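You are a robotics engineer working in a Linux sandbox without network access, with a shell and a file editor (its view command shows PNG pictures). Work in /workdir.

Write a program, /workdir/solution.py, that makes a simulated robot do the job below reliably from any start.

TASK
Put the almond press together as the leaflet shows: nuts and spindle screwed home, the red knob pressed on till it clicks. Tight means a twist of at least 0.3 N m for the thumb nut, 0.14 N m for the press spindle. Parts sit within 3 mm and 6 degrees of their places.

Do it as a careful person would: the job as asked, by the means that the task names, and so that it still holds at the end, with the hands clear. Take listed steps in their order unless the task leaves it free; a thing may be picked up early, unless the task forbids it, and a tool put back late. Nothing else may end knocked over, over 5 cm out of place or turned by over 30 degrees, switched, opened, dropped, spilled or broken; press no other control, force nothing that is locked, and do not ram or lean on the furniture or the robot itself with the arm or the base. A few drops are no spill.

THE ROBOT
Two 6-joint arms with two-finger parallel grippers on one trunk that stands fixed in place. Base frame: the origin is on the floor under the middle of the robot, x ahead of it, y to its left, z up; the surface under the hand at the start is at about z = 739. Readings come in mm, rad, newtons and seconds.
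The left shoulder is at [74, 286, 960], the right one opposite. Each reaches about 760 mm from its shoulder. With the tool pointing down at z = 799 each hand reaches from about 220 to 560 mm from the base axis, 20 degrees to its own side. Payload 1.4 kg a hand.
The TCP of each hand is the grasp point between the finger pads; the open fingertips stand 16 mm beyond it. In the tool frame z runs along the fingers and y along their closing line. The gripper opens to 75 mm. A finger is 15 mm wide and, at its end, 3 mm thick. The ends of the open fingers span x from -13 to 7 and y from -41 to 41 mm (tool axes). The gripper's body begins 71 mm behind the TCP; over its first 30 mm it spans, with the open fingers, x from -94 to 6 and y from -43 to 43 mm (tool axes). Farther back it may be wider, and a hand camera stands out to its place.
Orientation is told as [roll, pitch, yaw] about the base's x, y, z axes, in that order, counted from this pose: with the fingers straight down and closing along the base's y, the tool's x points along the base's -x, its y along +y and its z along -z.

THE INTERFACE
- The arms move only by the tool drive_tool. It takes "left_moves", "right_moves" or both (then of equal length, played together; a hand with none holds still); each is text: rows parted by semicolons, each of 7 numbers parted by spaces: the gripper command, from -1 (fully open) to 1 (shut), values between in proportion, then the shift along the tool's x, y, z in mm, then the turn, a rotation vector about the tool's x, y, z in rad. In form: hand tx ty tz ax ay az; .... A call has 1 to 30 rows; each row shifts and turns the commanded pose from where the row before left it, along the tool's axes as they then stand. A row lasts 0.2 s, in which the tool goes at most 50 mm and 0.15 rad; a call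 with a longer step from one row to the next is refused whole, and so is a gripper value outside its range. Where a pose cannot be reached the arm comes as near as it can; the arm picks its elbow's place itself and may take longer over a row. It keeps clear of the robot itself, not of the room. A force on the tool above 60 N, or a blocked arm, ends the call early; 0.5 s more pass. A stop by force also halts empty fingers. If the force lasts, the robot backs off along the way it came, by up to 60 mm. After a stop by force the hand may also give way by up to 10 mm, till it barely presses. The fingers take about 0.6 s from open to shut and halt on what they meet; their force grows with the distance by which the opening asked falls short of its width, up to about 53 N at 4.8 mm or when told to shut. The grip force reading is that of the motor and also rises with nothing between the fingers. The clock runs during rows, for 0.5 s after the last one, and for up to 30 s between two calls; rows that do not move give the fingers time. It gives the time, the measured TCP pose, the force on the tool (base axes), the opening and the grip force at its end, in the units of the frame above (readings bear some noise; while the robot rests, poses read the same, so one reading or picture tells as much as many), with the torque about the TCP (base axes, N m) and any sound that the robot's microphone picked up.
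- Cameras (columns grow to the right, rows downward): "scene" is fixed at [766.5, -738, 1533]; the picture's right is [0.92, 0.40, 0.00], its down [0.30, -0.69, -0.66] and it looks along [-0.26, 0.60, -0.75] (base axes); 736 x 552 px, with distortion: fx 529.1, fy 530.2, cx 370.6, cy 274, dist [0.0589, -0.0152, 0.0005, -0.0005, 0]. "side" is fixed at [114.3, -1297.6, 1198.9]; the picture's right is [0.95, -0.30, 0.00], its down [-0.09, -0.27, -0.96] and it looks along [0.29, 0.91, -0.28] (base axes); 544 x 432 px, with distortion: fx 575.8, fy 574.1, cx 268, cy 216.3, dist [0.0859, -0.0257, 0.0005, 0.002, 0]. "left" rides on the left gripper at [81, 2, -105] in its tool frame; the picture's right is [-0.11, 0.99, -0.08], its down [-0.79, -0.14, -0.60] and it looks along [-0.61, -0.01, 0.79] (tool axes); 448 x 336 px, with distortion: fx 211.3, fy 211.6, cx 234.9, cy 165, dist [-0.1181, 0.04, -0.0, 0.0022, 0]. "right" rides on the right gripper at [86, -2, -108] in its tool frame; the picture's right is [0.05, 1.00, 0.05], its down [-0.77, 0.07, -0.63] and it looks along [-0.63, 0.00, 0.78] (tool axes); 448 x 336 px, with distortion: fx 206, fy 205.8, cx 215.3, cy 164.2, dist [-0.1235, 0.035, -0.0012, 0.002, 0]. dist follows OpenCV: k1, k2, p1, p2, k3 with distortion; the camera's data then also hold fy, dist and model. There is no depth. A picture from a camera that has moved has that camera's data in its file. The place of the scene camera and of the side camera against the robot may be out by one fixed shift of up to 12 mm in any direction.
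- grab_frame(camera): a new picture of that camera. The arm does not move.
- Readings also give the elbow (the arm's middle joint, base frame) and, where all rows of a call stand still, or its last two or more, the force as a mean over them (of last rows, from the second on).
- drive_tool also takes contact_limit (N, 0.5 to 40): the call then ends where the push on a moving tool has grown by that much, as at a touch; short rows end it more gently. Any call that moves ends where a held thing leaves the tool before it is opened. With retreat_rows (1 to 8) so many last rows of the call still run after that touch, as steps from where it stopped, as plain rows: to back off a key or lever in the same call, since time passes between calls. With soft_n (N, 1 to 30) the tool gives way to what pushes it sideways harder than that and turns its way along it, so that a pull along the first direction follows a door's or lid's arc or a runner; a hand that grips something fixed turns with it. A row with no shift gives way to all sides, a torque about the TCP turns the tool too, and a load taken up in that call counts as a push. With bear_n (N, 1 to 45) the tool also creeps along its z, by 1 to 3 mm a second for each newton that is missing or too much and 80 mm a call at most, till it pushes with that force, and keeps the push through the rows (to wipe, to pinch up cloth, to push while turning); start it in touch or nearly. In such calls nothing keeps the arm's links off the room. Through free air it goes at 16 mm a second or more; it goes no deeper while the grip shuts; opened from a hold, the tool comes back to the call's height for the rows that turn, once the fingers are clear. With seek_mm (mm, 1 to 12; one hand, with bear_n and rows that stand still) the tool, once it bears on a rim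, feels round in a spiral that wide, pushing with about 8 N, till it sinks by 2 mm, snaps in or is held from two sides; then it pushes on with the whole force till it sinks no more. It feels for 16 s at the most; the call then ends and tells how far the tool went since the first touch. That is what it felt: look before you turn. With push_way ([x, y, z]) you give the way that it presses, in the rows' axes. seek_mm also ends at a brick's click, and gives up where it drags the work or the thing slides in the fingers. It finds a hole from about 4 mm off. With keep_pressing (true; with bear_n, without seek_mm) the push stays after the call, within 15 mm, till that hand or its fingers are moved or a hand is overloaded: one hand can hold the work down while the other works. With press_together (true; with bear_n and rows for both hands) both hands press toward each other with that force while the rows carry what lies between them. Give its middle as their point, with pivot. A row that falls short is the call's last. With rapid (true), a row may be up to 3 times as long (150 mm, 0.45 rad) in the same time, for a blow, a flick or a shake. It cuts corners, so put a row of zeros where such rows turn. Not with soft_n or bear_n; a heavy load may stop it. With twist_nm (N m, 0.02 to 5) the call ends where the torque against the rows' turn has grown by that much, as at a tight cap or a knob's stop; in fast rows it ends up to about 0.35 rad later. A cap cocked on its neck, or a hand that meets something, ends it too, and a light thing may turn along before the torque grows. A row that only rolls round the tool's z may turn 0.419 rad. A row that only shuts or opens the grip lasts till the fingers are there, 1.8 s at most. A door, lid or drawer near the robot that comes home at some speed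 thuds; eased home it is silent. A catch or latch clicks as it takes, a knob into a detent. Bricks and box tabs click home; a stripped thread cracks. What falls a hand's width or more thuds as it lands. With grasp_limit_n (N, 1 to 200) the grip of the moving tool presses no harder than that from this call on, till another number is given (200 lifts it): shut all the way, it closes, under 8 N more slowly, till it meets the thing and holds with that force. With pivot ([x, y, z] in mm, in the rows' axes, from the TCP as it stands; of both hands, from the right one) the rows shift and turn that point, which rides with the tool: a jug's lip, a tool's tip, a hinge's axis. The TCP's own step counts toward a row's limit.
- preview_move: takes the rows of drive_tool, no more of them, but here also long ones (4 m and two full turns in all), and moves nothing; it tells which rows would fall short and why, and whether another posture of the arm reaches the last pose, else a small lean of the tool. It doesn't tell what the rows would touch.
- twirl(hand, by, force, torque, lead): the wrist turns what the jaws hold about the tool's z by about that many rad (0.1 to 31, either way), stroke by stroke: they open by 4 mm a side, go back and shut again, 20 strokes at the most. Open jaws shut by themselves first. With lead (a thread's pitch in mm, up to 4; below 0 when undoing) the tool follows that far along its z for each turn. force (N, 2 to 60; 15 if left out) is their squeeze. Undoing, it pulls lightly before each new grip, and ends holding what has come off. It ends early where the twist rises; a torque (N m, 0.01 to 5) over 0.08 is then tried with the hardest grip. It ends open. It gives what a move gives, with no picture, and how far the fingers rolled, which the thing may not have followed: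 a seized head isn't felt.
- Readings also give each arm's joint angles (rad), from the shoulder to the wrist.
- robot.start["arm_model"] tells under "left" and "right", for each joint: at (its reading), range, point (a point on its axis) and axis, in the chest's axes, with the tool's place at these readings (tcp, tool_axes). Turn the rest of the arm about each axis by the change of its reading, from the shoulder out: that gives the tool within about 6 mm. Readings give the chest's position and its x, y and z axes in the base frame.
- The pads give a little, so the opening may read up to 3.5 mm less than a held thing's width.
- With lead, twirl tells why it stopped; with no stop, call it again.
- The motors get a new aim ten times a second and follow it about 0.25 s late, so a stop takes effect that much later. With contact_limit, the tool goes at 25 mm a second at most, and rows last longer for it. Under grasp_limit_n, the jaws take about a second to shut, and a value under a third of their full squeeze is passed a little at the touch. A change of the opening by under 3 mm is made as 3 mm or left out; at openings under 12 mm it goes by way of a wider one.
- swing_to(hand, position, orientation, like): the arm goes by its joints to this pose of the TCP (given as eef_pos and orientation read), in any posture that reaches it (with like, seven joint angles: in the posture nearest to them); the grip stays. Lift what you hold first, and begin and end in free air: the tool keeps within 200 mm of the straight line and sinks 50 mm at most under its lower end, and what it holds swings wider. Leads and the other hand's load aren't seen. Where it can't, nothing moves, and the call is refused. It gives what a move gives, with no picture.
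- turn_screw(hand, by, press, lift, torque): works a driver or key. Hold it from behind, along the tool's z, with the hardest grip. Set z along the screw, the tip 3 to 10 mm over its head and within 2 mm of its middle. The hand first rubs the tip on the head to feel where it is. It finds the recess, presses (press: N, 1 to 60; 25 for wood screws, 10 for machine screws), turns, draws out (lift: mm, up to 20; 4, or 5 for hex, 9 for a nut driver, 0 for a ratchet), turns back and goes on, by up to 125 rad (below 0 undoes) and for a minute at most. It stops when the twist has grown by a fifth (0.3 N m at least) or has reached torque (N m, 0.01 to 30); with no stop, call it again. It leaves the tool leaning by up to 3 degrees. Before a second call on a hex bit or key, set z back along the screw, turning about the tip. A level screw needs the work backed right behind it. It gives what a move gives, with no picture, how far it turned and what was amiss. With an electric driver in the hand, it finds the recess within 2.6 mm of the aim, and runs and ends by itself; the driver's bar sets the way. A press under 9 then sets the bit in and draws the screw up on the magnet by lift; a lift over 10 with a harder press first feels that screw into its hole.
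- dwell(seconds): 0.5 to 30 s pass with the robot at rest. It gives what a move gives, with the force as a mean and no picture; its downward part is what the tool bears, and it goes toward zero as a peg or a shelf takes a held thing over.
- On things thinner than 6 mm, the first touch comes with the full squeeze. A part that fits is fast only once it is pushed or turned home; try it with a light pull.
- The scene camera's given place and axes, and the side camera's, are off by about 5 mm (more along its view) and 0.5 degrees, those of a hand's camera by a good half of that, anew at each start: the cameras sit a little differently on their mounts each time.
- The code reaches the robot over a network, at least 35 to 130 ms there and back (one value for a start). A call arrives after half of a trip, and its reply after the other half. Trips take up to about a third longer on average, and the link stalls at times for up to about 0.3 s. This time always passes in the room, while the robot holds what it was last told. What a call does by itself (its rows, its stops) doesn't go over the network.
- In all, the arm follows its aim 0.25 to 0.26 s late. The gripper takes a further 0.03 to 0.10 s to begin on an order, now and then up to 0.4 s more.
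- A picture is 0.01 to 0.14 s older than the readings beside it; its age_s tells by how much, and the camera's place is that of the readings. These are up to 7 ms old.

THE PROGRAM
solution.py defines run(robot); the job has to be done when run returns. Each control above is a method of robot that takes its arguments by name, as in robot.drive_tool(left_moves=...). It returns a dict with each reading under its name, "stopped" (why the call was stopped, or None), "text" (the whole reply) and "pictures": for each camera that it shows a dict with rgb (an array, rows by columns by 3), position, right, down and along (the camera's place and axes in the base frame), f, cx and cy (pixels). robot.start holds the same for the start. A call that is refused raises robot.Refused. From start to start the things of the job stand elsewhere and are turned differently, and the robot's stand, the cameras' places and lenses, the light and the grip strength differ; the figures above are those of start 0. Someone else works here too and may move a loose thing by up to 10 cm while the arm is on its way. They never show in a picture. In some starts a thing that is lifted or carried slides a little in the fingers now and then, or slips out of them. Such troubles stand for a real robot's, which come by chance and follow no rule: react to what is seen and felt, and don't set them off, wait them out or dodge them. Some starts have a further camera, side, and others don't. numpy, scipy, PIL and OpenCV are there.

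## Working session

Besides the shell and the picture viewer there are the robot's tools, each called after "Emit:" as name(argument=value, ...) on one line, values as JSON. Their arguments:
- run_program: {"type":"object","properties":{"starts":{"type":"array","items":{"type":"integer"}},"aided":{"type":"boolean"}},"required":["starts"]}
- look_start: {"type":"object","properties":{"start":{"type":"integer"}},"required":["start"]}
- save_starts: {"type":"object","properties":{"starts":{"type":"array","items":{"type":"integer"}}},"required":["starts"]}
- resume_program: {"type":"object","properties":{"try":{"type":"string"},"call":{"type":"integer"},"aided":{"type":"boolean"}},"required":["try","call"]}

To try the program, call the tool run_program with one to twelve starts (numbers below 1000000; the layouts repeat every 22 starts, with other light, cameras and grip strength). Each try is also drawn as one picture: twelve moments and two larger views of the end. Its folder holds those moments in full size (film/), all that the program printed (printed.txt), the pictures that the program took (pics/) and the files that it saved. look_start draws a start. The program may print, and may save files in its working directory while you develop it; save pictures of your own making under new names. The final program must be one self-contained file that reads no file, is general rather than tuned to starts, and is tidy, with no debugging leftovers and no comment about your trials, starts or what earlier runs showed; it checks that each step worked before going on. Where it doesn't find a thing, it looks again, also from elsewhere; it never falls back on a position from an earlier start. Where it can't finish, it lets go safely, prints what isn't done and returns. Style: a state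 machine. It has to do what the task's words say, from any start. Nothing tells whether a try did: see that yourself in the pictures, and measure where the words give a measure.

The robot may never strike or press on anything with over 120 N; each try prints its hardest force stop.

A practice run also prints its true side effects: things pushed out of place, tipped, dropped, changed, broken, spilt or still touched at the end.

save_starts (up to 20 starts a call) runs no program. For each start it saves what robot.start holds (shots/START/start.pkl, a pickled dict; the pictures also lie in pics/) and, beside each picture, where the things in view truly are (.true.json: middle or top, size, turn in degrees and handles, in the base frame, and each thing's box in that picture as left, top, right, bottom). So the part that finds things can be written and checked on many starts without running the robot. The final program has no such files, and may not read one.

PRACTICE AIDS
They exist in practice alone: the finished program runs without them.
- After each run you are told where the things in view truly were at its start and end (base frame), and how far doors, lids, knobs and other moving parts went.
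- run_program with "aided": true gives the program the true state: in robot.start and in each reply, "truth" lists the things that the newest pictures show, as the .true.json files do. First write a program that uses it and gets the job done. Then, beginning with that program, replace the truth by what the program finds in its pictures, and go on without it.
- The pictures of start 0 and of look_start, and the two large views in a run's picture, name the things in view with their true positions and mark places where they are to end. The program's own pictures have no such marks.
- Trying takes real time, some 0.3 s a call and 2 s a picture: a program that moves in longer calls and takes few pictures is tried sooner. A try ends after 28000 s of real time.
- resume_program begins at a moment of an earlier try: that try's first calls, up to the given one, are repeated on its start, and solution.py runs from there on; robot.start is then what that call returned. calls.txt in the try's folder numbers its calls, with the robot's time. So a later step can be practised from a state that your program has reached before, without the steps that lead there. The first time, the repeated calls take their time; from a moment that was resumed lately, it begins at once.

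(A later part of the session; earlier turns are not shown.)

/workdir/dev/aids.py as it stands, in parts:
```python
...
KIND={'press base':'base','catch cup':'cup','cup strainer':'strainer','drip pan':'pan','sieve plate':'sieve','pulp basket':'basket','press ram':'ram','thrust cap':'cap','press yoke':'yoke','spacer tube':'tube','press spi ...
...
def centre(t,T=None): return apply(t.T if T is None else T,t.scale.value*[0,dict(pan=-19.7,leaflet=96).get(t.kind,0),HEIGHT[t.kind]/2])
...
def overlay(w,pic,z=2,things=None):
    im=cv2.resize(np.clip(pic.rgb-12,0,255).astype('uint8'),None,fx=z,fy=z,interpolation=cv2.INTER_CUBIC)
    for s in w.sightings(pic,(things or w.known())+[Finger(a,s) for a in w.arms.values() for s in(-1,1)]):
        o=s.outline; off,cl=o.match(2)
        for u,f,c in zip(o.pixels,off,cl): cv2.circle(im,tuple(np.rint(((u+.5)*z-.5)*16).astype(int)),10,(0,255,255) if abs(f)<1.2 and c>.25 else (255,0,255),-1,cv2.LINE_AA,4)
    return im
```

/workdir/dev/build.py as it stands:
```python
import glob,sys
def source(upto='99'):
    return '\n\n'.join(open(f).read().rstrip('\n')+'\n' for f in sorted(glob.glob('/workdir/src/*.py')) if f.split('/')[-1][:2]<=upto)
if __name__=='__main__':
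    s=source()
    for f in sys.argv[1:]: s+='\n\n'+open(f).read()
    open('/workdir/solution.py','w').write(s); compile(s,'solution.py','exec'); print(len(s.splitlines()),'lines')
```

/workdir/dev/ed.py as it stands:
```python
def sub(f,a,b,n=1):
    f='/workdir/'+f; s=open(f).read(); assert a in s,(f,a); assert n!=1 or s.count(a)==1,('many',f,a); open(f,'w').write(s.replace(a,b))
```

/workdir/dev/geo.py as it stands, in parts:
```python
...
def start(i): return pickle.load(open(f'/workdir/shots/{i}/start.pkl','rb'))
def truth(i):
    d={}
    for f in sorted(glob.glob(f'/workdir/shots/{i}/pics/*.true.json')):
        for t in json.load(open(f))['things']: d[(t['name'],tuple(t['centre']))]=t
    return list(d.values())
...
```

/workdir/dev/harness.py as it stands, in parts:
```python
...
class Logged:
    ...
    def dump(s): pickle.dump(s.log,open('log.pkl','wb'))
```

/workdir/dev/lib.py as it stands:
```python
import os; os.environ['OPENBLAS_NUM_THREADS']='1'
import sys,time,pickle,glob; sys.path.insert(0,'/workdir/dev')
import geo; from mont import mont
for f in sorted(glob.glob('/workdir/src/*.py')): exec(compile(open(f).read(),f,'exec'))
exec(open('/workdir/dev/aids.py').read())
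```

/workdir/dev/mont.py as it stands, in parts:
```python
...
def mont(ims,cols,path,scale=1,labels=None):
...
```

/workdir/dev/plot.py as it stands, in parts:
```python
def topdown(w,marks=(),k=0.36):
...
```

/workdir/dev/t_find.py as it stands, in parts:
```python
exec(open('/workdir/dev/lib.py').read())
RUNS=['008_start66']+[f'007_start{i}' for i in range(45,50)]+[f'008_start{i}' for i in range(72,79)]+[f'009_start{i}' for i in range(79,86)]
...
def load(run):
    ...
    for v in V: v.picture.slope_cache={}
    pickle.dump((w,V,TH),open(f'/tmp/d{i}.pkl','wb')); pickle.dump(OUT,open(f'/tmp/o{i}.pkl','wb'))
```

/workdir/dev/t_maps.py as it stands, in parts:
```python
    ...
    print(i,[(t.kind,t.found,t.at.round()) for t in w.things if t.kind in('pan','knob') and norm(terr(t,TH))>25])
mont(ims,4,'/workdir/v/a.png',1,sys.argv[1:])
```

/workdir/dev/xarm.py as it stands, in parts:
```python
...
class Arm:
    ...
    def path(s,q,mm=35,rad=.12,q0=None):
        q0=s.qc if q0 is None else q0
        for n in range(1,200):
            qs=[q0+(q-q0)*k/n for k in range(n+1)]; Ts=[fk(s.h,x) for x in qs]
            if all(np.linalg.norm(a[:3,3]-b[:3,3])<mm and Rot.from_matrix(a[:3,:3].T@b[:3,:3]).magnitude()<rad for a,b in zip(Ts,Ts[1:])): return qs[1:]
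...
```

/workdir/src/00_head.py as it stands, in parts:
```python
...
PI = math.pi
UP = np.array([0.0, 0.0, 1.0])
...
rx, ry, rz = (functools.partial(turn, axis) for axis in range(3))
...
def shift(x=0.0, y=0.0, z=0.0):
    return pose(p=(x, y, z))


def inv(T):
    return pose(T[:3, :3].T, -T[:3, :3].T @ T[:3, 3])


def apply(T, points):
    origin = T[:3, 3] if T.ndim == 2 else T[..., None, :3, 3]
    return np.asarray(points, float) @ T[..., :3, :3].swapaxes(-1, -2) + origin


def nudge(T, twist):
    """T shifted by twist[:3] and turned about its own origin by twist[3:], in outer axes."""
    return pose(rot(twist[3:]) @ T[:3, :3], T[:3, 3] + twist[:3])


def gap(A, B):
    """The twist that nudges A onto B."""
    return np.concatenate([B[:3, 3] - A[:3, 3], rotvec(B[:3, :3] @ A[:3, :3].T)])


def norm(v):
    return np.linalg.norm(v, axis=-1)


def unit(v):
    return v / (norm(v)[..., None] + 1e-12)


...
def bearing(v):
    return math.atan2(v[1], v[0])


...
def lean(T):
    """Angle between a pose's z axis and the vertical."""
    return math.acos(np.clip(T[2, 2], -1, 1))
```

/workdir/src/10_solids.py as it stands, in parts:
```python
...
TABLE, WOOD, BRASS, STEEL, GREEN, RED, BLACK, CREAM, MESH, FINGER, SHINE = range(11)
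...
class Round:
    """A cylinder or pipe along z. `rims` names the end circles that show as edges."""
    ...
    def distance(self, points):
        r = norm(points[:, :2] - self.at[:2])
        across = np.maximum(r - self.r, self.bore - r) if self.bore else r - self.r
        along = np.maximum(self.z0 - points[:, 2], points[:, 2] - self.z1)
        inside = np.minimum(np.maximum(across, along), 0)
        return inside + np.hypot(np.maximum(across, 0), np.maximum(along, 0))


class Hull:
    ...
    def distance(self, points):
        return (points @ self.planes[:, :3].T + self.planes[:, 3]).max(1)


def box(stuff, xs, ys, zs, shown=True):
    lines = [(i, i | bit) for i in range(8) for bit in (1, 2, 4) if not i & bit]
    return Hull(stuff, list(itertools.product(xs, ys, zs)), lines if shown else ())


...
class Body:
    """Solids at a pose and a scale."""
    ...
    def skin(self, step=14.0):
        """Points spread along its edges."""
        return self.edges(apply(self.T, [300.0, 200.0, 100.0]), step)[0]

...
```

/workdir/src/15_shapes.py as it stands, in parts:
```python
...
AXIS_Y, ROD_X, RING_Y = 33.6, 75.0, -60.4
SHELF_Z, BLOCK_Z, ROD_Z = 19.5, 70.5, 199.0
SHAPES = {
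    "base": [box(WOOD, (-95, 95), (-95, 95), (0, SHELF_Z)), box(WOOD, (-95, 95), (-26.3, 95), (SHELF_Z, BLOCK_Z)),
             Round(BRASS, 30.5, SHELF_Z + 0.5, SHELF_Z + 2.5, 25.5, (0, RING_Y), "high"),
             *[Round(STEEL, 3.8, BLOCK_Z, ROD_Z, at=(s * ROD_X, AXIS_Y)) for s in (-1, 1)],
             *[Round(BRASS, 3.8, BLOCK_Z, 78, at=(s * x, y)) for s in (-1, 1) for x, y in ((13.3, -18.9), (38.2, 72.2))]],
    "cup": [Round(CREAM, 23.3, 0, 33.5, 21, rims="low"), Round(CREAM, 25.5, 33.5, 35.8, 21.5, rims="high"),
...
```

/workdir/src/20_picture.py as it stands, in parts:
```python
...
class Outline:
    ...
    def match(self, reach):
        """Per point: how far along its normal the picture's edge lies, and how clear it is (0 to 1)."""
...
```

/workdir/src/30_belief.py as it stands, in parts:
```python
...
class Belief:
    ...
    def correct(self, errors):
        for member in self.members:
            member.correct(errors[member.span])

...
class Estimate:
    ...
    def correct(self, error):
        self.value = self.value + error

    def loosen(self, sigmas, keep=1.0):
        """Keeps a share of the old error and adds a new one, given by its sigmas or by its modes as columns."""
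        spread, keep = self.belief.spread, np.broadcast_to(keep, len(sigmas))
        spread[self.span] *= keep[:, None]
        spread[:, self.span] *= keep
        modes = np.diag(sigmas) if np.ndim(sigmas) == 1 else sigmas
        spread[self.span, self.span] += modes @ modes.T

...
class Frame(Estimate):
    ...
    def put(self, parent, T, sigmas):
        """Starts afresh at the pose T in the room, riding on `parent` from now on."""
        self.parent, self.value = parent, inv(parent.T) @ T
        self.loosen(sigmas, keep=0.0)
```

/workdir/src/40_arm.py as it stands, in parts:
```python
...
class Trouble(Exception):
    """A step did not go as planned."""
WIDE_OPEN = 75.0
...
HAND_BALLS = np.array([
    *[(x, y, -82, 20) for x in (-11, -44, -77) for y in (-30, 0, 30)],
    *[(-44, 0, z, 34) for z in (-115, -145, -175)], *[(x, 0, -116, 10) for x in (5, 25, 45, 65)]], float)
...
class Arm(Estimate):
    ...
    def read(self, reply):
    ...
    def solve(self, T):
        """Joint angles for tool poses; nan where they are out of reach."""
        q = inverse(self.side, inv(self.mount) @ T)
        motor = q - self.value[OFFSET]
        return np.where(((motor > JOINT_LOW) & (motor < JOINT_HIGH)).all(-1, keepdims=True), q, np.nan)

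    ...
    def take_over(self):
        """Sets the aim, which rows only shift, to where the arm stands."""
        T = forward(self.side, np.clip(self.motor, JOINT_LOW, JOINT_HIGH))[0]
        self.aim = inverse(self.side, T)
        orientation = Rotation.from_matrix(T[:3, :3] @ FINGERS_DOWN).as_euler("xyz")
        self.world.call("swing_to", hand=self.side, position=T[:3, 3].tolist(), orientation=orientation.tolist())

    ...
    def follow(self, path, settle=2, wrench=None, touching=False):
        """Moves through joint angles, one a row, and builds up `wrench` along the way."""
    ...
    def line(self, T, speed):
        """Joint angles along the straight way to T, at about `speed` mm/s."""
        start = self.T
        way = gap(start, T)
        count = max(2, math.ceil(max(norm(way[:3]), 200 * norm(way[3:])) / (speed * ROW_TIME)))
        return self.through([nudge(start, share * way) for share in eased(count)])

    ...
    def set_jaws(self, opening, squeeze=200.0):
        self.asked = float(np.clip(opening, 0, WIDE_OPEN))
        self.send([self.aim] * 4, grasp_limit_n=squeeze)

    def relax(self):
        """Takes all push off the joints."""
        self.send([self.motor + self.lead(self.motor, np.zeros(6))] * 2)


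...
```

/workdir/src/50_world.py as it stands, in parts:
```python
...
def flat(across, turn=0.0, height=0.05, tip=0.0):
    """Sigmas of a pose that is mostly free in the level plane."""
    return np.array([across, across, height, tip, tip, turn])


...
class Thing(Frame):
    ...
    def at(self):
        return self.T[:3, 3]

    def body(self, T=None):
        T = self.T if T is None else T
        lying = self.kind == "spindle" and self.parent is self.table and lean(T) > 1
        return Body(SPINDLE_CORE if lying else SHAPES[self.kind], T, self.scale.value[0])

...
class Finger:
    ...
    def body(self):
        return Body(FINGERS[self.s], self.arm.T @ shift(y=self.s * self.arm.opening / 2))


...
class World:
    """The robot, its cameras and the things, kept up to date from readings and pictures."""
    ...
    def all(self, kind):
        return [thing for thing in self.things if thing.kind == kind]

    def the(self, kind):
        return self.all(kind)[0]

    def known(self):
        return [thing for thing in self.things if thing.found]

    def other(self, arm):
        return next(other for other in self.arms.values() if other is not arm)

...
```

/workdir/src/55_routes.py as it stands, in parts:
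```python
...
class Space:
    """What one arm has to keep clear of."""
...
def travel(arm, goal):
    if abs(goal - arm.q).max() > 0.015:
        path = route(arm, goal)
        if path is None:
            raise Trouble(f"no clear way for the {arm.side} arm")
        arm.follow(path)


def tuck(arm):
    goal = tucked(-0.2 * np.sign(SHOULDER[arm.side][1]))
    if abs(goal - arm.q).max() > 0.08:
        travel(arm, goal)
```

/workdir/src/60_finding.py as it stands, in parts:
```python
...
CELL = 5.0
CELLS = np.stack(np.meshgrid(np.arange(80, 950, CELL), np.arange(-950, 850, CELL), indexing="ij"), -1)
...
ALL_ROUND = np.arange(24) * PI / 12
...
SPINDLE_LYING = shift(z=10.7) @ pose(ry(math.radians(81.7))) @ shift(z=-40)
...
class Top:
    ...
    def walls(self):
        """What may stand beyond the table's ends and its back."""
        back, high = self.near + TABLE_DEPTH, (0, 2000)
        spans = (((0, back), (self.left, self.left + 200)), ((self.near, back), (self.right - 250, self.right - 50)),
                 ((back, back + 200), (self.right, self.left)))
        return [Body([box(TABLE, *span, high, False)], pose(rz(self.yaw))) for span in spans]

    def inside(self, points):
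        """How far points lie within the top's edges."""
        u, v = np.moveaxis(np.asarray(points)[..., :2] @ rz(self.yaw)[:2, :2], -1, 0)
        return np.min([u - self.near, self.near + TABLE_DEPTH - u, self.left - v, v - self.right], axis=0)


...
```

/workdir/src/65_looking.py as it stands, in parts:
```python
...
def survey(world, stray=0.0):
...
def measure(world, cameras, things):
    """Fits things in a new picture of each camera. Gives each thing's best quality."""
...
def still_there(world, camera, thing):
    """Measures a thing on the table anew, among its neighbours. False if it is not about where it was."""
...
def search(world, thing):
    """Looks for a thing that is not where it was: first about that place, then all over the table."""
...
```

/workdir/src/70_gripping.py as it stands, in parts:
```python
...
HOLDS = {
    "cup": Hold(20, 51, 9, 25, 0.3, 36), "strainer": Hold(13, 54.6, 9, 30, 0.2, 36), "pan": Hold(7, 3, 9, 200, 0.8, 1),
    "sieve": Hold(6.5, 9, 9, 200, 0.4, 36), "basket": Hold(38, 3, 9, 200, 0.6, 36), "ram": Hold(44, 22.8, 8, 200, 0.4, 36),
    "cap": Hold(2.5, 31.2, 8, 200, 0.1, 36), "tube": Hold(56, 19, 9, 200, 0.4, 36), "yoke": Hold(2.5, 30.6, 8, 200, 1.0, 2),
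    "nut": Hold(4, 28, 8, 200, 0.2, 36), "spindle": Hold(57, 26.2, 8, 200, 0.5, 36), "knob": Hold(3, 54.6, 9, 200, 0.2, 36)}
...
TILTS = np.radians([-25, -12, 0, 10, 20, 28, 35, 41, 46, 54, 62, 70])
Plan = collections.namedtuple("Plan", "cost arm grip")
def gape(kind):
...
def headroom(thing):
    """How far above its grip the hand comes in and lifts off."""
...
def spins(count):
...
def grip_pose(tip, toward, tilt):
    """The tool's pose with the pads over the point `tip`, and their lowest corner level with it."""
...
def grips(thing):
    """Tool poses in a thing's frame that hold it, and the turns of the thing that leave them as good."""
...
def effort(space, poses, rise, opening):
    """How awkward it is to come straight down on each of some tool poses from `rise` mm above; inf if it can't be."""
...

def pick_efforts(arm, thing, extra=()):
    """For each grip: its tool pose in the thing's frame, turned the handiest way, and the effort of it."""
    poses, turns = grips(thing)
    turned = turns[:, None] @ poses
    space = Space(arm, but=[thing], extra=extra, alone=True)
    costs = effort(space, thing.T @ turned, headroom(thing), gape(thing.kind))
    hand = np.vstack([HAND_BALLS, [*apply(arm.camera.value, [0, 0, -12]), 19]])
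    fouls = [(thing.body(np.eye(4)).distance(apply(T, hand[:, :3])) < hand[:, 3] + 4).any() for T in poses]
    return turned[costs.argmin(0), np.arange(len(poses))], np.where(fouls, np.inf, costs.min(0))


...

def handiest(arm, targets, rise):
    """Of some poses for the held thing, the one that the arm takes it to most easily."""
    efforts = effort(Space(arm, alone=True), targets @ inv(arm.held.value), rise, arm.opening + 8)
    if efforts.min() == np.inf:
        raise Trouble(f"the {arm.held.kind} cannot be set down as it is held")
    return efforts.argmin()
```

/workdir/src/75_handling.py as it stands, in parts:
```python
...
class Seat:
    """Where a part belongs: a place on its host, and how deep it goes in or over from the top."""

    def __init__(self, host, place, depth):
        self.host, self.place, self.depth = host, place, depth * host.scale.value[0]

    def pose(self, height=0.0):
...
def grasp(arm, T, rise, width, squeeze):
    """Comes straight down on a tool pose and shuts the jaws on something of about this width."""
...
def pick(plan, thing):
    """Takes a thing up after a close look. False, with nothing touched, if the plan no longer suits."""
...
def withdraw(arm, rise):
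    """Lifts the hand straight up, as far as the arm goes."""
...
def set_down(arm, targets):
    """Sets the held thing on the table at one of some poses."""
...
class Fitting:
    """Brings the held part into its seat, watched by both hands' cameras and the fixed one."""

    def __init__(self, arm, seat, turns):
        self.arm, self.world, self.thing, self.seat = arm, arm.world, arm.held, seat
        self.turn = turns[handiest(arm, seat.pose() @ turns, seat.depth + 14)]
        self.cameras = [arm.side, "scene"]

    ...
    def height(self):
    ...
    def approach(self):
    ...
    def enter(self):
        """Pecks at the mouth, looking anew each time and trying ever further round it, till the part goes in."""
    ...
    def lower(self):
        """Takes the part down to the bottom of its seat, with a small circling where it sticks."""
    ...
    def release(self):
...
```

```bash
cd /workdir && python3 - <<'E'
import sys; sys.path.insert(0,'dev')
from ed import sub
s=open('src/70_gripping.py').read()
a=s.index('def pick_efforts'); b=s.index('def handiest')
s=s[:a]+'''class Grips:
    """The ways to hold a thing, and the effort of taking it so with either arm where it now lies."""

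    def __init__(self, world, thing):
        self.thing, self.arms = thing, list(world.arms.values())
        poses, self.turns = grips(thing)
        hand = np.vstack([HAND_BALLS, *([*apply(arm.camera.value, [0, 0, -12]), 19] for arm in self.arms)])
        self.poses = np.array([T for T in poses
                               if (thing.body(np.eye(4)).distance(apply(T, hand[:, :3])) > hand[:, 3] + 4).all()])
        self.taking = self.efforts(thing.T @ self.turns, headroom(thing))

    def efforts(self, places, rise, extra=(), narrower=0.0):
        """By arm, by pose of the thing and by grip."""
        return np.array([effort(Space(arm, but=[self.thing], extra=extra, alone=True), places[..., None, :, :] @ self.poses,
                                rise, gape(self.thing.kind) - narrower) for arm in self.arms])

    def fitting(self, seat):
        """The effort of taking the thing into a seat, by arm and by grip."""
        places = seat.pose() @ spins(HOLDS[self.thing.kind].turns)
        steep = (places[:, None] @ self.poses)[..., 2, 2] < -0.45
        return np.where(steep, self.efforts(places, seat.depth + 14, narrower=6), np.inf).min(1)

    def plan(self, later=0.0):
        """The easiest way to take the thing, counting the efforts that follow. None if there is none."""
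        costs = self.taking.min(1) + later
        arm, grip = np.unravel_index(costs.argmin(), costs.shape)
        if costs.min() < np.inf:
            return Plan(costs.min(), self.arms[arm], self.turns[self.taking[arm, :, grip].argmin()] @ self.poses[grip])
        return None


'''+s[b:]
open('src/70_gripping.py','w').write(s)
E
cat > src/80_arranging.py <<'E'
# ---------------------------------------------------------------- making room and bringing things within reach

FINISHED_PRESS = [*SHAPES["base"][:2], Round(MESH, 49, BLOCK_Z, 135, at=(0, AXIS_Y)),
                  box(GREEN, (-94, 94), (AXIS_Y - 16, AXIS_Y + 16), (BLOCK_Z, ROD_Z)),
                  Round(STEEL, 14, ROD_Z, 265, at=(0, AXIS_Y))]
THREADS = np.array([(0, AXIS_Y, 0), (-ROD_X, AXIS_Y, 0), (ROD_X, AXIS_Y, 0)])
BASE_CORNERS = np.array([(x, y, 0) for x in (-95, 95) for y in (-95, 95)])


def site_margin(world, sites):
    """By how many mm the base, at each of some poses, stands on the table with its threads under an upright hand."""
    threads, corners = (apply(sites, world.size * points) for points in (THREADS, BASE_CORNERS))
    reach = np.array([arm.reach(threads) for arm in world.arms.values()])
    turnable = np.minimum([378, 425, 425] - reach, reach - 215).max(0).min(-1)
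    return np.minimum(turnable, np.minimum(world.top.inside(corners) + 5, corners[..., 0] - 175).min(-1))


def lane_gaps(base, sites, points):
    """How near the base comes to some points, by stage of its straight way and by site."""
    places = apply(inv(base.T), points)[:, :2]
    ways = np.linspace(0, 1, 12)[:, None, None] * apply(inv(base.T), sites[:, :3, 3])[:, :2]
    return abs(places - ways[:, :, None]).max(-1) - 95 * base.scale.value[0]


def choose_site(world):
    """Where the base is best drawn to, and the parts that are in its way."""
    base = world.the("base")
    spots = CELLS[::3, ::3].reshape(-1, 2)
    sites = pose(base.T[:3, :3], np.column_stack([spots, np.full(len(spots), base.at[2])]))
    sites = np.concatenate([base.T[None][site_margin(world, base.T[None]) > 0], sites[site_margin(world, sites) > 15]])
    axes = apply(sites, THREADS[:1])[:, 0]
    far_reach = np.max([arm.reach(axes) for arm in world.arms.values()], axis=0)
    ways = norm(sites[:, :3, 3] - base.at)
    costs, in_way = 0.003 * ways + 3.0 * (ways > 0) + 0.012 * np.maximum(far_reach - 440, 0), {}
    for thing in world.known():
        if thing.kind not in ("base", "tube") and not thing.seat:
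            gaps = lane_gaps(base, sites, thing.body().skin()).min(-1)
            if thing.kind in HOLDS:
                in_way[thing] = (gaps < np.minimum(gaps[0] - 1, 22)).any(0)
                costs += in_way[thing] + 0.5 * np.clip(1 - gaps[-1] / 70, 0, 1)
            else:
                costs += 20 * (gaps < np.minimum(gaps[0] - 1, 22)).any(0) + 2 * np.clip(1 - gaps[-1] / 90, 0, 1)
    if not len(costs) or costs.min() > 20:
        raise Trouble("there is no place for the base within reach")
    return sites[costs.argmin()], [thing for thing, blocks in in_way.items() if blocks[costs.argmin()]]


def free_places(world, thing, site, count):
    """Poses for a thing on the table, with room about them and off the base's way to its site; and their drawbacks."""
    base, cells = world.the("base"), CELLS[:140:2, ::2]
    points = np.column_stack([cells.reshape(-1, 2), np.full(cells[..., 0].size, world.level + 8)])
    room = np.min([lane_gaps(base, site[None], points).min((0, 1)) - 10, world.top.inside(points) + 20, points[:, 0] - 160,
                   *(other.body().distance(points) for other in world.known() if other is not thing)], axis=0)
    reach = np.min([arm.reach(points) for arm in world.arms.values()], axis=0)
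    spots = world.rng.permutation(points[(room > 35) & (abs(reach - 380) < 130)])[:12 * count]
    places = pose(rz(world.rng.uniform(0, 2 * PI, len(spots))), spots - 8 * UP) @ resting(thing)
    index = np.rint((apply(places, thing.body(np.eye(4)).skin())[..., :2] - cells[0, 0]) / (2 * CELL)).astype(int)
    gaps = room[np.ravel_multi_index(index.T, cells.shape[:2], mode="clip")].min(0)
    order = np.argsort(-np.minimum(gaps, 45), kind="stable")[:count]
    order = order[gaps[order] > 15]
    return places[order], 20 / np.minimum(gaps[order], 80) + 0.0005 * norm(spots[order] - thing.at)


def resting(thing):
    return SPINDLE_LYING if thing.kind == "spindle" else np.eye(4)


def plan_relay(world, ways, site, seat=None):
    """A plan to take a thing, and a pose to set it down at from which it can go on to its seat. None if there is none."""
    thing = ways.thing
    places, drawbacks = free_places(world, thing, site, 30 if len(ways.turns) > 1 else 40 if thing.kind == "pan" else 400)
    if not len(places):
        return None
    there = ways.efforts(places[:, None] @ ways.turns, 35, [Body(FINISHED_PRESS, site, world.size)]).min(2)
    bringing = (ways.taking.min(1)[:, None] + there).min((0, 2))
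    onward = (there + (ways.fitting(seat)[:, None] if seat else 0)).min((0, 2))
    best = (bringing + np.minimum(onward, 30 + 0.01 * norm(places[:, :3, 3] - site[:3, 3])) + drawbacks).argmin()
    plan = ways.plan(there[:, best])
    return plan and (plan, places[best])


def handles(size):
    """Grips on the base: the tool's pose in its frame, the width held, and how much worse than the best it steers."""
    for toward, tilt in itertools.product((-PI / 2, PI / 2), TILTS):
        yield grip_pose(size * np.array([0, -18.9, BLOCK_Z + 2]), toward, tilt), 34.2, 0.0
    for rod, toward, tilt, z in itertools.product(THREADS[1:], ALL_ROUND, TILTS, (115, 135, 155)):
        yield grip_pose(size * (rod + z * UP), toward, tilt), 7.6, 0.01 * z


def drag(world, site):
    """Draws the base over the table to its site."""
    base = world.the("base")
    poses, widths, drawbacks = (np.array(column) for column in zip(*handles(world.size)))
    plans = []
    for arm, width in itertools.product(world.arms.values(), set(widths)):
        spaces = Space(arm, alone=True), Space(arm, but=[base], extra=[base.body(site)], alone=True)
        costs = drawbacks[widths == width] + sum(effort(space, T @ poses[widths == width], 30 if width > 20 else 70, width + 18)
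                                                 for space, T in zip(spaces, (base.T, site)))
        plans.append((costs.min(), width, arm, poses[widths == width][costs.argmin()]))
    cost, width, arm, grip = min(plans, key=lambda plan: plan[0])
    if cost == np.inf:
        raise Trouble("neither hand can take hold of the base")
    rise = 30 if width > 20 else 70
    tuck(world.other(arm))
    arm.asked = WIDE_OPEN
    travel(arm, arm.solve(shift(z=rise) @ base.T @ grip))
    if not still_there(world, arm.side, base):
        search(world, base)
        return
    arm.asked = width + 18
    grasp(arm, base.T @ grip, rise - 8, width * world.size, 200)
    pull = 3.0
    for _ in range(12):
        way = gap(base.T, site) * [1, 1, 0, 0, 0, 1]
        if norm(way[:3]) < 6:
            break
        step, before = way * min(1, 50 / norm(way[:3])), arm.T
        arm.follow(arm.line(nudge(base.T, step) @ grip, 25.0), wrench=np.array([*pull * unit(step[:3]), 0, 0, 0]))
        moved = gap(base.T, arm.T @ inv(before) @ base.T) * [1, 1, 0, 0, 0, 1]
        pull = np.clip(pull + 0.12 * (step - moved)[:3] @ unit(step[:3]), 0, 10)
        base.correct(moved)
        base.loosen(flat(3, 0.05))
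        measure(world, ["scene", arm.side], [base])
    arm.relax()
    arm.set_jaws(width + 18)
    withdraw(arm, rise)
    if not still_there(world, arm.side, base):
        search(world, base)
E
cat > src/90_job.py <<'E'
# ---------------------------------------------------------------- the job

# The leaflet's steps: the part, what it goes on, its place there, and how deep it goes in or over.
STEPS = [
    ("cup", "base", (0, RING_Y, SHELF_Z), 3), ("strainer", "cup", (0, 0, 21.8), 14),
    ("pan", "base", (0, AXIS_Y, BLOCK_Z), 7.5), ("sieve", "pan", (0, 0, 3), 12), ("basket", "pan", (0, 0, 6.2), 9),
    ("ram", "basket", (0, 0, 16.6), 40), ("cap", "ram", (0, 0, 56), 8),
    *[("tube", "base", (x, AXIS_Y, BLOCK_Z), 128.5) for x in (-ROD_X, ROD_X)], ("yoke", "base", (0, AXIS_Y, 170.5), 28.5),
    *[("nut", "base", (x, AXIS_Y, 183), 16) for x in (-ROD_X, ROD_X)],
    ("spindle", "yoke", (0, 0, 0), 19.5), ("knob", "spindle", (0, 0, 69.5), 10)]


class Job:
    """The state machine. Each state is a method that does its step, checks it and returns the next state."""

    def __init__(self, robot):
        self.world = world = World(robot)
        self.seats = [Seat(kind, world.the(host), place, depth) for kind, host, place, depth in STEPS]
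        self.state = self.look_round
        self.site = self.thing = self.plan = self.stopover = None

    def look_round(self):
        for arm in self.world.arms.values():
            arm.take_over()
        for stray in (0.0, 0.3, 0.3):
            survey(self.world, stray)
            missing = [thing.kind for thing in self.world.things if not thing.found]
            if not missing:
                return self.make_room
        raise Trouble(f"the {missing[0]} is not to be seen")

    def make_room(self):
        world = self.world
        self.site, in_way = choose_site(world)
        for self.thing in in_way:
            relay = plan_relay(world, Grips(world, self.thing), self.site)
            if relay:
                self.plan, self.stopover = relay
                return self.take
        if in_way:
            raise Trouble("the base's way cannot be cleared")
        return self.draw_base if norm(self.site[:3, 3] - world.the("base").at) > 0 else self.choose

    def draw_base(self):
        drag(self.world, self.site)
        return self.make_room

    def choose(self):
        if not self.seats:
            return None
        world, seat = self.world, self.seats[0]
        self.thing = next(thing for thing in world.all(seat.kind) if not thing.seat)
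        ways = Grips(world, self.thing)
        self.plan, self.stopover = ways.plan(ways.fitting(seat)), None
        if not self.plan:
            relay = plan_relay(world, ways, world.the("base").T, seat)
            if not relay:
                raise Trouble(f"the {seat.kind} is out of reach")
            self.plan, self.stopover = relay
        return self.take

    def take(self):
        tuck(self.world.other(self.plan.arm))
        if not pick(self.plan, self.thing):
            return self.make_room
        return self.fit if self.stopover is None else self.put_aside

    def put_aside(self):
        set_down(self.plan.arm, self.stopover @ grips(self.thing)[1])
        return self.make_room

    def fit(self):
        fitting = Fitting(self.plan.arm, self.seats[0])
        fitting.approach()
        fitting.enter()
        fitting.lower()
        fitting.release()
        self.seats.pop(0)
        return self.choose

    def step(self):
        self.state = self.state()


def run(robot):
    job = Job(robot)
    while job.state:
        job.step()
E
python3 - <<'E'
import sys; sys.path.insert(0,'/workdir/dev')
from ed import sub
sub('src/75_handling.py','''    def __init__(self, host, place, depth):
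        self.host, self.place, self.depth = host, place, depth * host.scale.value[0]
''','''    def __init__(self, kind, host, place, depth):
        self.kind, self.host, self.place, self.nominal_depth = kind, host, place, depth

    @property
    def depth(self):
        return self.nominal_depth * self.host.scale.value[0]
''')
sub('src/75_handling.py','''    def __init__(self, arm, seat, turns):
        self.arm, self.world, self.thing, self.seat = arm, arm.world, arm.held, seat
''','''    def __init__(self, arm, seat):
        self.arm, self.world, self.thing, self.seat = arm, arm.world, arm.held, seat
        turns = spins(HOLDS[seat.kind].turns)
''')
E
cat > dev/t_plan.py <<'E'
"""Dry run of the planners on the surveyed layouts."""
exec(open('/workdir/dev/lib.py').read()); exec(open('/workdir/dev/plot.py').read())
def tiltof(T): return round(np.degrees(np.arccos(-T[2,2])))
ims=[]
for i in map(int,sys.argv[1:]):
    w=pickle.load(open(f'/tmp/d{i}.pkl','rb'))[0]; w.walls=w.top.walls(); t0=time.time(); out=[]
    for t in w.things: t.seat=None
    base=w.the('base')
    try:
        for n in range(12):
            site,way=choose_site(w)
            if not way: break
            for t in way:
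                r=plan_relay(w,Grips(w,t),site)
                if r: break
            else: raise Trouble('cannot clear %s'%[t.kind for t in way])
            out.append('~%s'%t.kind); t.put(w.table,r[1],flat(1))
        out.append('site %s'%site[:2,3].round())
        poses, widths, drawbacks = (np.array(column) for column in zip(*handles(w.size)))
        for arm, width in itertools.product(w.arms.values(), set(widths)):
            spaces = Space(arm, alone=True), Space(arm, but=[base], extra=[base.body(site)], alone=True)
            costs = drawbacks[widths == width] + sum(effort(space, T @ poses[widths == width], 30 if width > 20 else 70, width + 18) for space, T in zip(spaces, (base.T, site)))
            if costs.min()<99: out.append('%s%d:%.1f'%(arm.side[0],width,costs.min()))
        old=base.T; base.put(w.table,site,flat(1)); im=topdown(w,[old],.3); cv2.putText(im,str(i),(5,20),0,.7,(255,0,0),2); ims.append(im)
        for kind,host,place,depth in STEPS:
            seat=Seat(kind,w.the(host),place,depth); t=next(t for t in w.all(kind) if not t.seat); s=kind+':'
            for n in range(3 if t.found else 0):
                g=Grips(w,t); f=g.fitting(seat); p=g.plan(f)
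                if p: s+='%s%d/%.1f'%(p.arm.side[0],tiltof(p.grip),p.cost); break
                if f.min()==np.inf: s+='NOFIT'; break
                r=plan_relay(w,g,site,seat)
                if not r: s+='RAKE'; break
                s+='>'+r[0].arm.side[0]+'>'; t.put(w.table,r[1],flat(1))
            out.append(s); t.put(base,seat.pose(),flat(1)); t.seat=seat; t.found=True
    except Trouble as e: out.append('TROUBLE %s'%e)
    print(i,'%.0fs'%(time.time()-t0),' '.join(out),flush=True)
mont(ims,4,'/workdir/v/a.png')
E
python3 dev/t_plan.py $(seq 0 19)
```

```text
0 16s ~cup site [ 365. -125.] l34:2.4 l7:2.8 r34:2.8 r7:2.1 cup:r12/0.4 strainer:l10/0.7 pan:>l>r20/0.6 sieve:l28/1.0 basket:l28/0.6 ram:l35/0.7 cap:r41/1.6 tube:r28/0.8 tube:r20/0.7 yoke:r0/0.6 nut:r28/1.0 nut:r10/0.8 spindle:RAKE knob:r10/0.3
1 4s site [ 440. -215.] l7:3.2 r34:2.2 r7:2.1 cup:r0/0.9 strainer:r41/1.3 pan:r12/1.2 sieve:l41/1.2 basket:r41/1.1 ram:r41/1.0 cap:r10/0.5 tube:r28/0.8 tube:r28/0.7 yoke:r0/0.8 nut:r10/1.0 nut:r10/1.1 spindle:r36/1.3 knob:r20/0.9
2 12s site [ 380. -140.] l34:3.2 l7:2.5 r34:2.6 r7:2.1 cup:r10/0.5 strainer:r10/0.6 pan:>l>r35/1.0 sieve:r20/0.8 basket:l28/0.6 ram:l35/0.8 cap:r10/0.5 tube:r28/0.8 tube:r20/0.6 yoke:r0/1.0 nut:l46/2.1 nut:r20/0.8 spindle:RAKE knob:r10/0.3
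3 22s ~pan ~basket ~ram ~nut site [365. 190.] l34:2.4 l7:3.0 r7:2.4 cup:l28/0.8 strainer:l10/0.5 pan:l12/1.2 sieve:r28/1.4 basket:l10/0.4 ram:l35/1.3 cap:r35/1.5 tube:l62/2.2 tube:r35/0.9 yoke:RAKE nut:l20/0.9 nut:r28/1.0 spindle:r50/0.9 knob:l10/0.3
4 15s ~sieve ~knob site [290.  85.] l34:2.4 l7:2.4 r34:3.0 r7:2.6 cup:l10/0.8 strainer:l10/0.8 pan:l20/1.8 sieve:l10/0.6 basket:l12/0.3 ram:l10/0.3 cap:r10/0.6 tube:r35/1.0 tube:r20/0.6 yoke:r20/0.5 nut:r28/1.0 nut:l20/1.2 spindle:RAKE knob:r28/0.5
5 10s ~yoke ~nut site [ 365. -125.] l34:3.7 l7:2.8 r34:2.5 r7:2.1 cup:l28/0.8 strainer:r10/0.7 pan:r28/1.0 sieve:r46/2.0 basket:l28/0.6 ram:l20/0.4 cap:r10/0.6 tube:r20/0.7 tube:r20/0.6 yoke:r10/0.5 nut:r10/0.9 nut:l20/0.8 spindle:r50/1.0 knob:l28/0.5
6 5s site [ 395. -125.] l7:2.6 r34:2.2 r7:2.2 cup:l12/1.4 strainer:r35/1.2 pan:r12/1.2 sieve:l28/1.0 basket:l28/0.5 ram:l35/0.7 cap:r10/0.5 tube:r28/0.8 tube:r28/0.7 yoke:r0/0.8 nut:r10/0.8 nut:r10/1.0 spindle:r54/2.2 knob:r35/0.9
7 15s ~nut site [ 380. -185.] l34:2.2 l7:2.8 r34:2.8 r7:2.2 cup:l20/0.5 strainer:l20/0.7 pan:r10/0.7 sieve:r28/1.2 basket: ram:l46/1.2 cap:r10/0.5 tube:r28/0.8 tube:r28/0.7 yoke:r10/0.5 nut:r12/1.4 nut:l46/1.7 spindle:RAKE knob:RAKE
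8 11s ~pan ~spindle site [335. 160.] l34:2.3 l7:2.4 r7:3.5 cup:l10/0.3 strainer:l12/0.6 pan:l10/1.0 sieve:l10/0.6 basket:l10/0.3 ram:l10/0.3 cap:l28/0.7 tube:r35/0.9 tube:l35/0.9 yoke:r28/1.2 nut:l10/1.0 nut:l12/0.8 spindle:l36/1.2 knob:r35/0.7
9 0s TROUBLE there is no place for the base within reach
10 16s ~cup ~pan site [350. 205.] l34:2.2 l7:2.4 r7:2.7 cup:l10/0.5 strainer:l41/1.8 pan:l10/1.2 sieve:l10/0.6 basket:l10/0.4 ram:l28/0.5 cap:l46/1.4 tube:l54/1.9 tube:r35/0.9 yoke:l20/1.0 nut:l10/0.8 nut:l10/0.9 spindle:>r>r50/0.9 knob:r46/1.4
11 21s ~cup ~nut site [ 380. -200.] l34:5.4 l7:2.7 r34:2.2 r7:2.3 cup:r10/0.5 strainer:r35/1.1 pan:>l>r28/1.6 sieve:r10/0.6 basket:l41/1.0 ram:r54/1.6 cap:r10/0.5 tube:r46/1.3 tube:r46/1.5 yoke:r10/1.0 nut:r10/0.8 nut:r10/0.8 spindle:>r>r56/1.0 knob:r28/0.6
12 16s ~strainer ~pan site [380. 250.] l34:2.2 l7:2.3 r34:5.6 r7:2.8 cup:l20/0.9 strainer:l10/0.6 pan:l12/1.0 sieve:l41/1.3 basket:l28/0.7 ram:l10/0.3 cap:>r>l10/0.5 tube:l46/1.3 tube:r46/1.5 yoke:l35/1.6 nut:l20/0.8 nut:l10/0.8 spindle:RAKE knob:l10/0.3
13 15s ~cup ~cap ~yoke ~nut site [320. 130.] l34:2.6 l7:2.2 r7:4.4 cup:r20/0.6 strainer:l12/0.9 pan:l12/1.2 sieve:r20/0.6 basket:l12/0.3 ram:l12/0.4 cap:l10/0.5 tube:r41/1.1 tube:r46/1.4 yoke:r41/1.5 nut:l10/0.8 nut:l10/0.8 spindle:l36/1.4 knob:l10/0.3
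14 0s TROUBLE there is no place for the base within reach
15 17s ~cup ~pan ~nut ~nut site [365. 205.] l34:2.6 l7:2.3 r34:2.3 r7:3.0 cup:l10/0.7 strainer:l20/1.0 pan:l12/1.4 sieve:l20/0.6 basket:l12/0.3 ram:l28/0.6 cap:l10/0.7 tube:l28/0.8 tube:l41/1.3 yoke:RAKE nut:l10/0.8 nut:l10/0.8 spindle:r56/1.5 knob:l28/0.5
16 23s ~pan ~ram ~knob ~nut site [350. 160.] l7:2.8 r34:2.4 r7:2.6 cup:r10/0.8 strainer:RAKE pan:l12/0.7 sieve:r28/0.9 basket:l10/0.3 ram:r35/0.8 cap:r35/1.0 tube:r54/2.0 tube:r35/0.9 yoke:r46/2.1 nut:r46/1.7 nut:l20/0.8 spindle:RAKE knob:l10/0.3
17 21s ~cup ~pan ~nut site [380. 250.] l34:2.4 l7:2.2 r34:2.9 r7:3.9 cup:l20/0.6 strainer:l10/0.8 pan:l10/0.7 sieve:l35/1.2 basket:l10/0.3 ram:l28/0.5 cap:l10/0.6 tube:l41/1.1 tube:l46/1.7 yoke:RAKE nut:l10/0.8 nut:l10/0.8 spindle:r62/1.3 knob:>r>l20/0.4
18 8s ~strainer site [305. -35.] l34:2.4 l7:2.3 r34:2.6 r7:2.1 cup:r0/0.7 strainer:r10/0.6 pan:r35/1.0 sieve:l10/0.7 basket:r10/0.3 ram:l10/0.3 cap:r20/0.6 tube:r35/0.9 tube:r35/0.9 yoke:r10/0.7 nut:r10/0.8 nut:r10/0.8 spindle:r50/1.4 knob:r10/0.3
19 10s ~yoke site [350. 160.] l34:2.5 l7:2.3 r7:2.9 cup:l10/0.6 strainer:r35/1.2 pan:l12/1.1 sieve:l10/0.6 basket:l20/0.4 ram:l10/0.3 cap:l10/0.5 tube:l35/1.0 tube:l28/0.7 yoke:r35/0.9 nut:r41/1.4 nut:r20/0.8 spindle:RAKE knob:l10/0.3
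```

```bash
cd /workdir && mkdir -p ck && cat > dev/x_job.py <<'E'
import sys,os,time,pickle,traceback,re; sys.path.insert(0,'/workdir/dev')
exec(open('/workdir/dev/aids.py').read())
np.set_printoptions(precision=1,suppress=True,linewidth=200)
USUAL=re.compile(r'^(t:|left_|right_|chest |left joints allow|right joints allow)')
class D: n=0; last=None; lastn=0; truth={}; pending=[]; w=None; f=None; depth=0; job=None; ov=True
def log(*a): print('%4d %5.0f'%(D.n,D.last['t']),' '*D.depth+' '.join(str(x) for x in a),file=D.f,flush=True)
class Dev:
    def __init__(s,r): s.r=r; s.start=r.start; s.Refused=r.Refused
    def __getattr__(s,name):
        f=getattr(s.r,name)
        def g(**kw):
            if name!='grab_frame': flush()
            try: r=f(**kw)
            except s.Refused as e: log('REFUSED',name,e); raise
            D.n+=1
            if name!='grab_frame':
                D.last,D.lastn=r,D.n
                odd=[l for l in r['text'].splitlines() if l.strip() and not USUAL.match(l)]
                if odd: log('[%s]'%name,' | '.join(odd)[:400])
            if r.get('truth'):
                new={}
                for t in r['truth']: new.setdefault(t['name'],[]).append(dict(t,n=D.n))
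                for k,v in new.items(): D.truth[k]=v+[o for o in sorted(D.truth.get(k,[]),key=lambda o:-min(math.dist(o['centre'],x['centre']) for x in v))][:max(0,len(D.truth.get(k,[]))-len(v))]
            return r
        return g
def flush():
    for n,p in D.pending:
        if D.ov and D.w.known(): cv2.imwrite('ov%04d_%s.jpg'%(n,p.camera),overlay(D.w,p)[...,::-1])
    D.pending=[]
def key(r): return '%.1f_%s'%(r['t'],'_'.join('%.0f'%x for x in [*r['left_eef_pos'],*r['right_eef_pos']]))
def true_of(t):
    c=[x for v in D.truth.values() for x in v if KIND.get(x['name'])==t.kind]
    return min(c,key=lambda x:math.dist(x['centre'],centre(t))) if c else None
def err(t):
    x=true_of(t); return centre(t)-x['centre'] if x else np.full(3,np.nan)
def tell(t,ref=None):
    x=true_of(t); ref=ref or D.w.the('base')
    s='%s at %s lean %.1f'%(t.kind,t.at.round(),np.degrees(lean(t.T)))
    if x: s+=' | relerr %s tilt %s yaw %s/%.0f%s'%(err(t)-(err(ref) if ref is not t else 0),x['tilt'],x['yaw'],np.degrees(bearing(t.T[:3,0])),'' if x['n']>=D.lastn else ' STALE')
    return s
class Pk(pickle.Pickler):
    def persistent_id(s,o):
        if isinstance(o,Dev): return 'ROBOT'
        if isinstance(o,type) and globals().get(o.__name__) is o and o.__module__==Job.__module__: return o.__name__
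class Upk(pickle.Unpickler):
    def persistent_load(s,n): return D.robot if n=='ROBOT' else globals()[n]
def wrapf(owner,name,after=None,before=None):
    f=owner[name] if isinstance(owner,dict) else getattr(owner,name)
    def g(*a,**k):
        if before: log('>',name,before(*a,**k))
        D.depth+=1
        try: r=f(*a,**k)
        finally: D.depth-=1
        if after: log('<',name,after(r,*a,**k))
        return r
    g.__name__=name
    if isinstance(owner,dict): owner[name]=g
    else: setattr(owner,name,g)
_picture=World.picture
def picture(s,c):
    p=_picture(s,c); D.pending.append((D.n,p)); return p
World.picture=picture
def force(a): return 'F %s M %s'%(np.array(D.last[a.side+'_ft_force']),D.last[a.side+'_wrist_torque'])
G=globals()
exec(open('/workdir/dev/hooks.py').read())
def run(robot):
    D.f=open('dev.log','w'); D.robot=R=Dev(robot); D.last=robot.start
    if robot.start['t']>0:
        import glob
        vec=lambda k:np.array([float(x) for x in k.split('_')]); me=vec(key(robot.start))
        path=min(glob.glob('/workdir/ck/*.pkl'),key=lambda p:norm((vec(p.split('/')[-1][:-4])-me)*[3,1,1,1,1,1,1]))
        job,D.n,D.truth=Upk(open(path,'rb')).load(); D.lastn=D.n; job.world.read(robot.start); log('RESUME',path,key(robot.start))
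    else: job=Job(R)
    D.w,D.job=job.world,job
    try:
        while job.state:
            flush(); w=job.world; w.reply={k:v for k,v in w.reply.items() if k!='pictures'}
            path='/workdir/ck/%s.pkl'%key(D.last)
            if D.n and not os.path.exists(path): Pk(open(path,'wb')).dump((job,D.lastn,D.truth))
            log('== %s %s (ck %d) cpu %.0f'%(job.state.__name__,job.thing.kind if job.thing else '',D.lastn,time.process_time()))
            if stop_at(job): break
            job.step()
    except Exception: log(traceback.format_exc()); print(traceback.format_exc()[-300:])
    for c in ('left','right','scene'): job.world.picture(c)
    flush(); log('END')
    for t in job.world.known():
        if t.seat: log(tell(t),'seat off',t.at-t.seat.pose()[:3,3],true_of(t) and true_of(t)['foot_top_z'])
E
cat > dev/hooks.py <<'E'
def off(f): return 'off %s h %.1f %s'%((f.thing.at-f.seat.pose()[:3,3])[:2],f.height(),force(f.arm))
wrapf(G,'survey',lambda r,w,*a,**k:'size %.3f level %.1f '%(w.size,w.level)+tell(w.the('base')))
wrapf(G,'choose_site',lambda r,w:(r[0][:2,3],[t.kind for t in r[1]]))
wrapf(G,'still_there',lambda r,w,c,t:(r,tell(t),'size %.3f level %.1f'%(w.size,w.level)))
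wrapf(World,'track',lambda r,w,p,t,d:(t.kind,r and round(r,2)))
wrapf(G,'measure',lambda r,w,c,ts:' '.join('%s %.2f'%(t.kind,q) for t,q in r.items())+(' '+tell(ts[0]) if len(ts)==1 else ''))
wrapf(G,'grasp',lambda r,a,T,*x:'%s miss %s open %.1f tilt %.0f q %s %s'%(a.side,gap(a.T,T)[:3],a.opening,180-np.degrees(lean(T)),a.q,force(a)))
wrapf(G,'carry',lambda r,a,T:tell(a.held)+' q %s'%a.q)
wrapf(G,'search',lambda r,w,t:tell(t),lambda w,t:t.kind)
wrapf(G,'look_at',lambda r,a,p,*x,**k:(r,'dist %.0f'%norm(a.camera.T[:3,3]-p)))
wrapf(Fitting,'watch',lambda r,f:off(f)+' '+tell(f.thing,f.seat.host))
for n in ('line_up','dip','lower'): wrapf(Fitting,n,lambda r,f,*a:off(f))
def stop_at(job): return job.seats[0].kind=='spindle'
E
python3 dev/build.py dev/x_job.py
```

```text
2140 lines
```

Emit:
run_program(starts=[23,28], aided=true)

```text
start 23: the program ran to its end; ended at 553 s after 298 calls; force stops 0; side effects: ap pan is still touched; picture: runs/010_start23/film.png
truly, at the start (base frame, mm): press base middle [517.0, -262.0, 846.0], turned 79.0 degrees; catch cup middle [276.0, -217.0, 764.0], turned -13.0 degrees; cup strainer middle [500.0, 150.0, 758.0], turned -10.0 degrees; drip pan middle [450.0, -29.0, 757.0], turned -118.0 degrees; sieve plate middle [582.0, 246.0, 755.0], turned 28.0 degrees; pulp basket middle [659.0, -68.0, 774.0], turned 49.0 degrees; press ram middle [572.0, 74.0, 778.0], turned -34.0 degrees; thrust cap middle [382.0, -457.0, 752.0], turned 163.0 degrees; press yoke middle [225.0, -721.0, 755.0], turned -170.0 degrees; spacer tube middle [577.0, -457.0, 801.0], turned 170.0 degrees; spacer tube middle [571.0, -520.0, 801.0], turned -178.0 degrees; press spindle middle [364.0, -623.0, 756.0], turned 1.0 degrees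; press knob middle [314.0, -98.0, 753.0], turned -28.0 degrees; thumb nut middle [248.0, -322.0, 753.0], turned -81.0 degrees; thumb nut middle [413.0, -633.0, 753.0], turned 179.0 degrees; spindle holder middle [571.0, -520.0, 760.0], turned -96.0 degrees
truly, at the end (base frame, mm): press base middle [431.0, -249.0, 846.0], turned 51.0 degrees; catch cup middle [479.0, -287.0, 785.0], turned -141.0 degrees; cup strainer middle [479.0, -287.0, 800.0], turned -79.0 degrees; drip pan middle [425.0, -235.0, 840.0], turned 58.0 degrees; sieve plate middle [582.0, 246.0, 755.0], turned 28.0 degrees; pulp basket middle [659.0, -68.0, 774.0], turned 49.0 degrees; press ram middle [572.0, 74.0, 778.0], turned -34.0 degrees; thrust cap middle [382.0, -457.0, 752.0], turned 163.0 degrees; press yoke middle [225.0, -721.0, 755.0], turned -170.0 degrees; spacer tube middle [577.0, -457.0, 801.0], turned 170.0 degrees; spacer tube middle [571.0, -520.0, 801.0], turned -178.0 degrees; press spindle middle [364.0, -623.0, 756.0], turned 1.0 degrees; press knob middle [314.0, -98.0, 753.0], turned -28.0 degrees; thumb nut middle [248.0, -322.0, 753.0], turned -81.0 degrees; thumb nut middle [413.0, -633.0, 753.0], turned 179.0 degrees; spindle holder middle [571.0, -520.0, 760.0], turned -96.0 degrees
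, line 2045, in step
    self.state = self.state()
                 ~~~~~~~~~~^^
  File "solution.py", line 2038, in fit
    fitting.enter()
    ~~~~~~~~~~~~~^^
  File "solution.py", line 1815, in enter
    raise Trouble(f"the {thing.kind} does not go in")
<run_path>.Trouble: the pan does not go in

start 28: the program ran to its end; ended at 540 s after 262 calls; force stops 0; side effects: ap basket is still touched; picture: runs/010_start28/film.png
truly, at the start (base frame, mm): press base middle [478.0, -173.0, 841.0], turned 127.0 degrees; catch cup middle [481.0, 237.0, 758.0], turned -57.0 degrees; cup strainer middle [565.0, 2.0, 752.0], turned 59.0 degrees; drip pan middle [332.0, 109.0, 751.0], turned 13.0 degrees; sieve plate middle [325.0, 290.0, 749.0], turned -169.0 degrees; pulp basket middle [482.0, 110.0, 768.0], turned -165.0 degrees; press ram middle [620.0, 137.0, 772.0], turned -65.0 degrees; thrust cap middle [392.0, -374.0, 746.0], turned -10.0 degrees; press yoke middle [464.0, -473.0, 749.0], turned 101.0 degrees; spacer tube middle [586.0, -366.0, 795.0], turned 20.0 degrees; spacer tube middle [588.0, -430.0, 795.0], turned 163.0 degrees; press spindle middle [364.0, -485.0, 750.0], turned -67.0 degrees; press knob middle [660.0, -296.0, 747.0], turned -90.0 degrees; thumb nut middle [379.0, -530.0, 747.0], turned 102.0 degrees; thumb nut middle [302.0, -390.0, 747.0], turned -47.0 degrees; spindle holder middle [588.0, -430.0, 754.0], turned -89.0 degrees
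truly, at the end (base frame, mm): press base middle [387.0, -113.0, 841.0], turned 117.0 degrees; catch cup middle [443.0, -85.0, 779.0], turned -20.0 degrees; cup strainer middle [444.0, -85.0, 795.0], turned 86.0 degrees; drip pan middle [376.0, -119.0, 824.0], turned 117.0 degrees; sieve plate middle [356.0, -129.0, 827.0], turned -168.0 degrees; pulp basket middle [375.0, -114.0, 866.0], turned 155.0 degrees; press ram middle [620.0, 137.0, 772.0], turned -65.0 degrees; thrust cap middle [392.0, -374.0, 746.0], turned -10.0 degrees; press yoke middle [464.0, -473.0, 749.0], turned 101.0 degrees; spacer tube middle [586.0, -366.0, 795.0], turned 20.0 degrees; spacer tube middle [588.0, -430.0, 795.0], turned 163.0 degrees; press spindle middle [364.0, -485.0, 750.0], turned -67.0 degrees; press knob middle [660.0, -296.0, 747.0], turned -90.0 degrees; thumb nut middle [379.0, -530.0, 747.0], turned 102.0 degrees; thumb nut middle [302.0, -390.0, 747.0], turned -47.0 degrees; spindle holder middle [588.0, -430.0, 754.0], turned -89.0 degrees
 | ((self.motor - before) * senses[-1] > 0.0015))
    ~~~~~~~~~~^^^^^^^^^^^^^^^^^^^^^^^^^^^^^^^^^^^^^^^^^^^^^^^^^^^^^^^^^^^^^^^^^^^^^^^^^^^^^^^^^^^^^^^^^^^^^
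  File "solution.py", line 833, in learn
    raise Trouble(f"the {self.side} arm is held back")
<run_path>.Trouble: the left arm is held back
```

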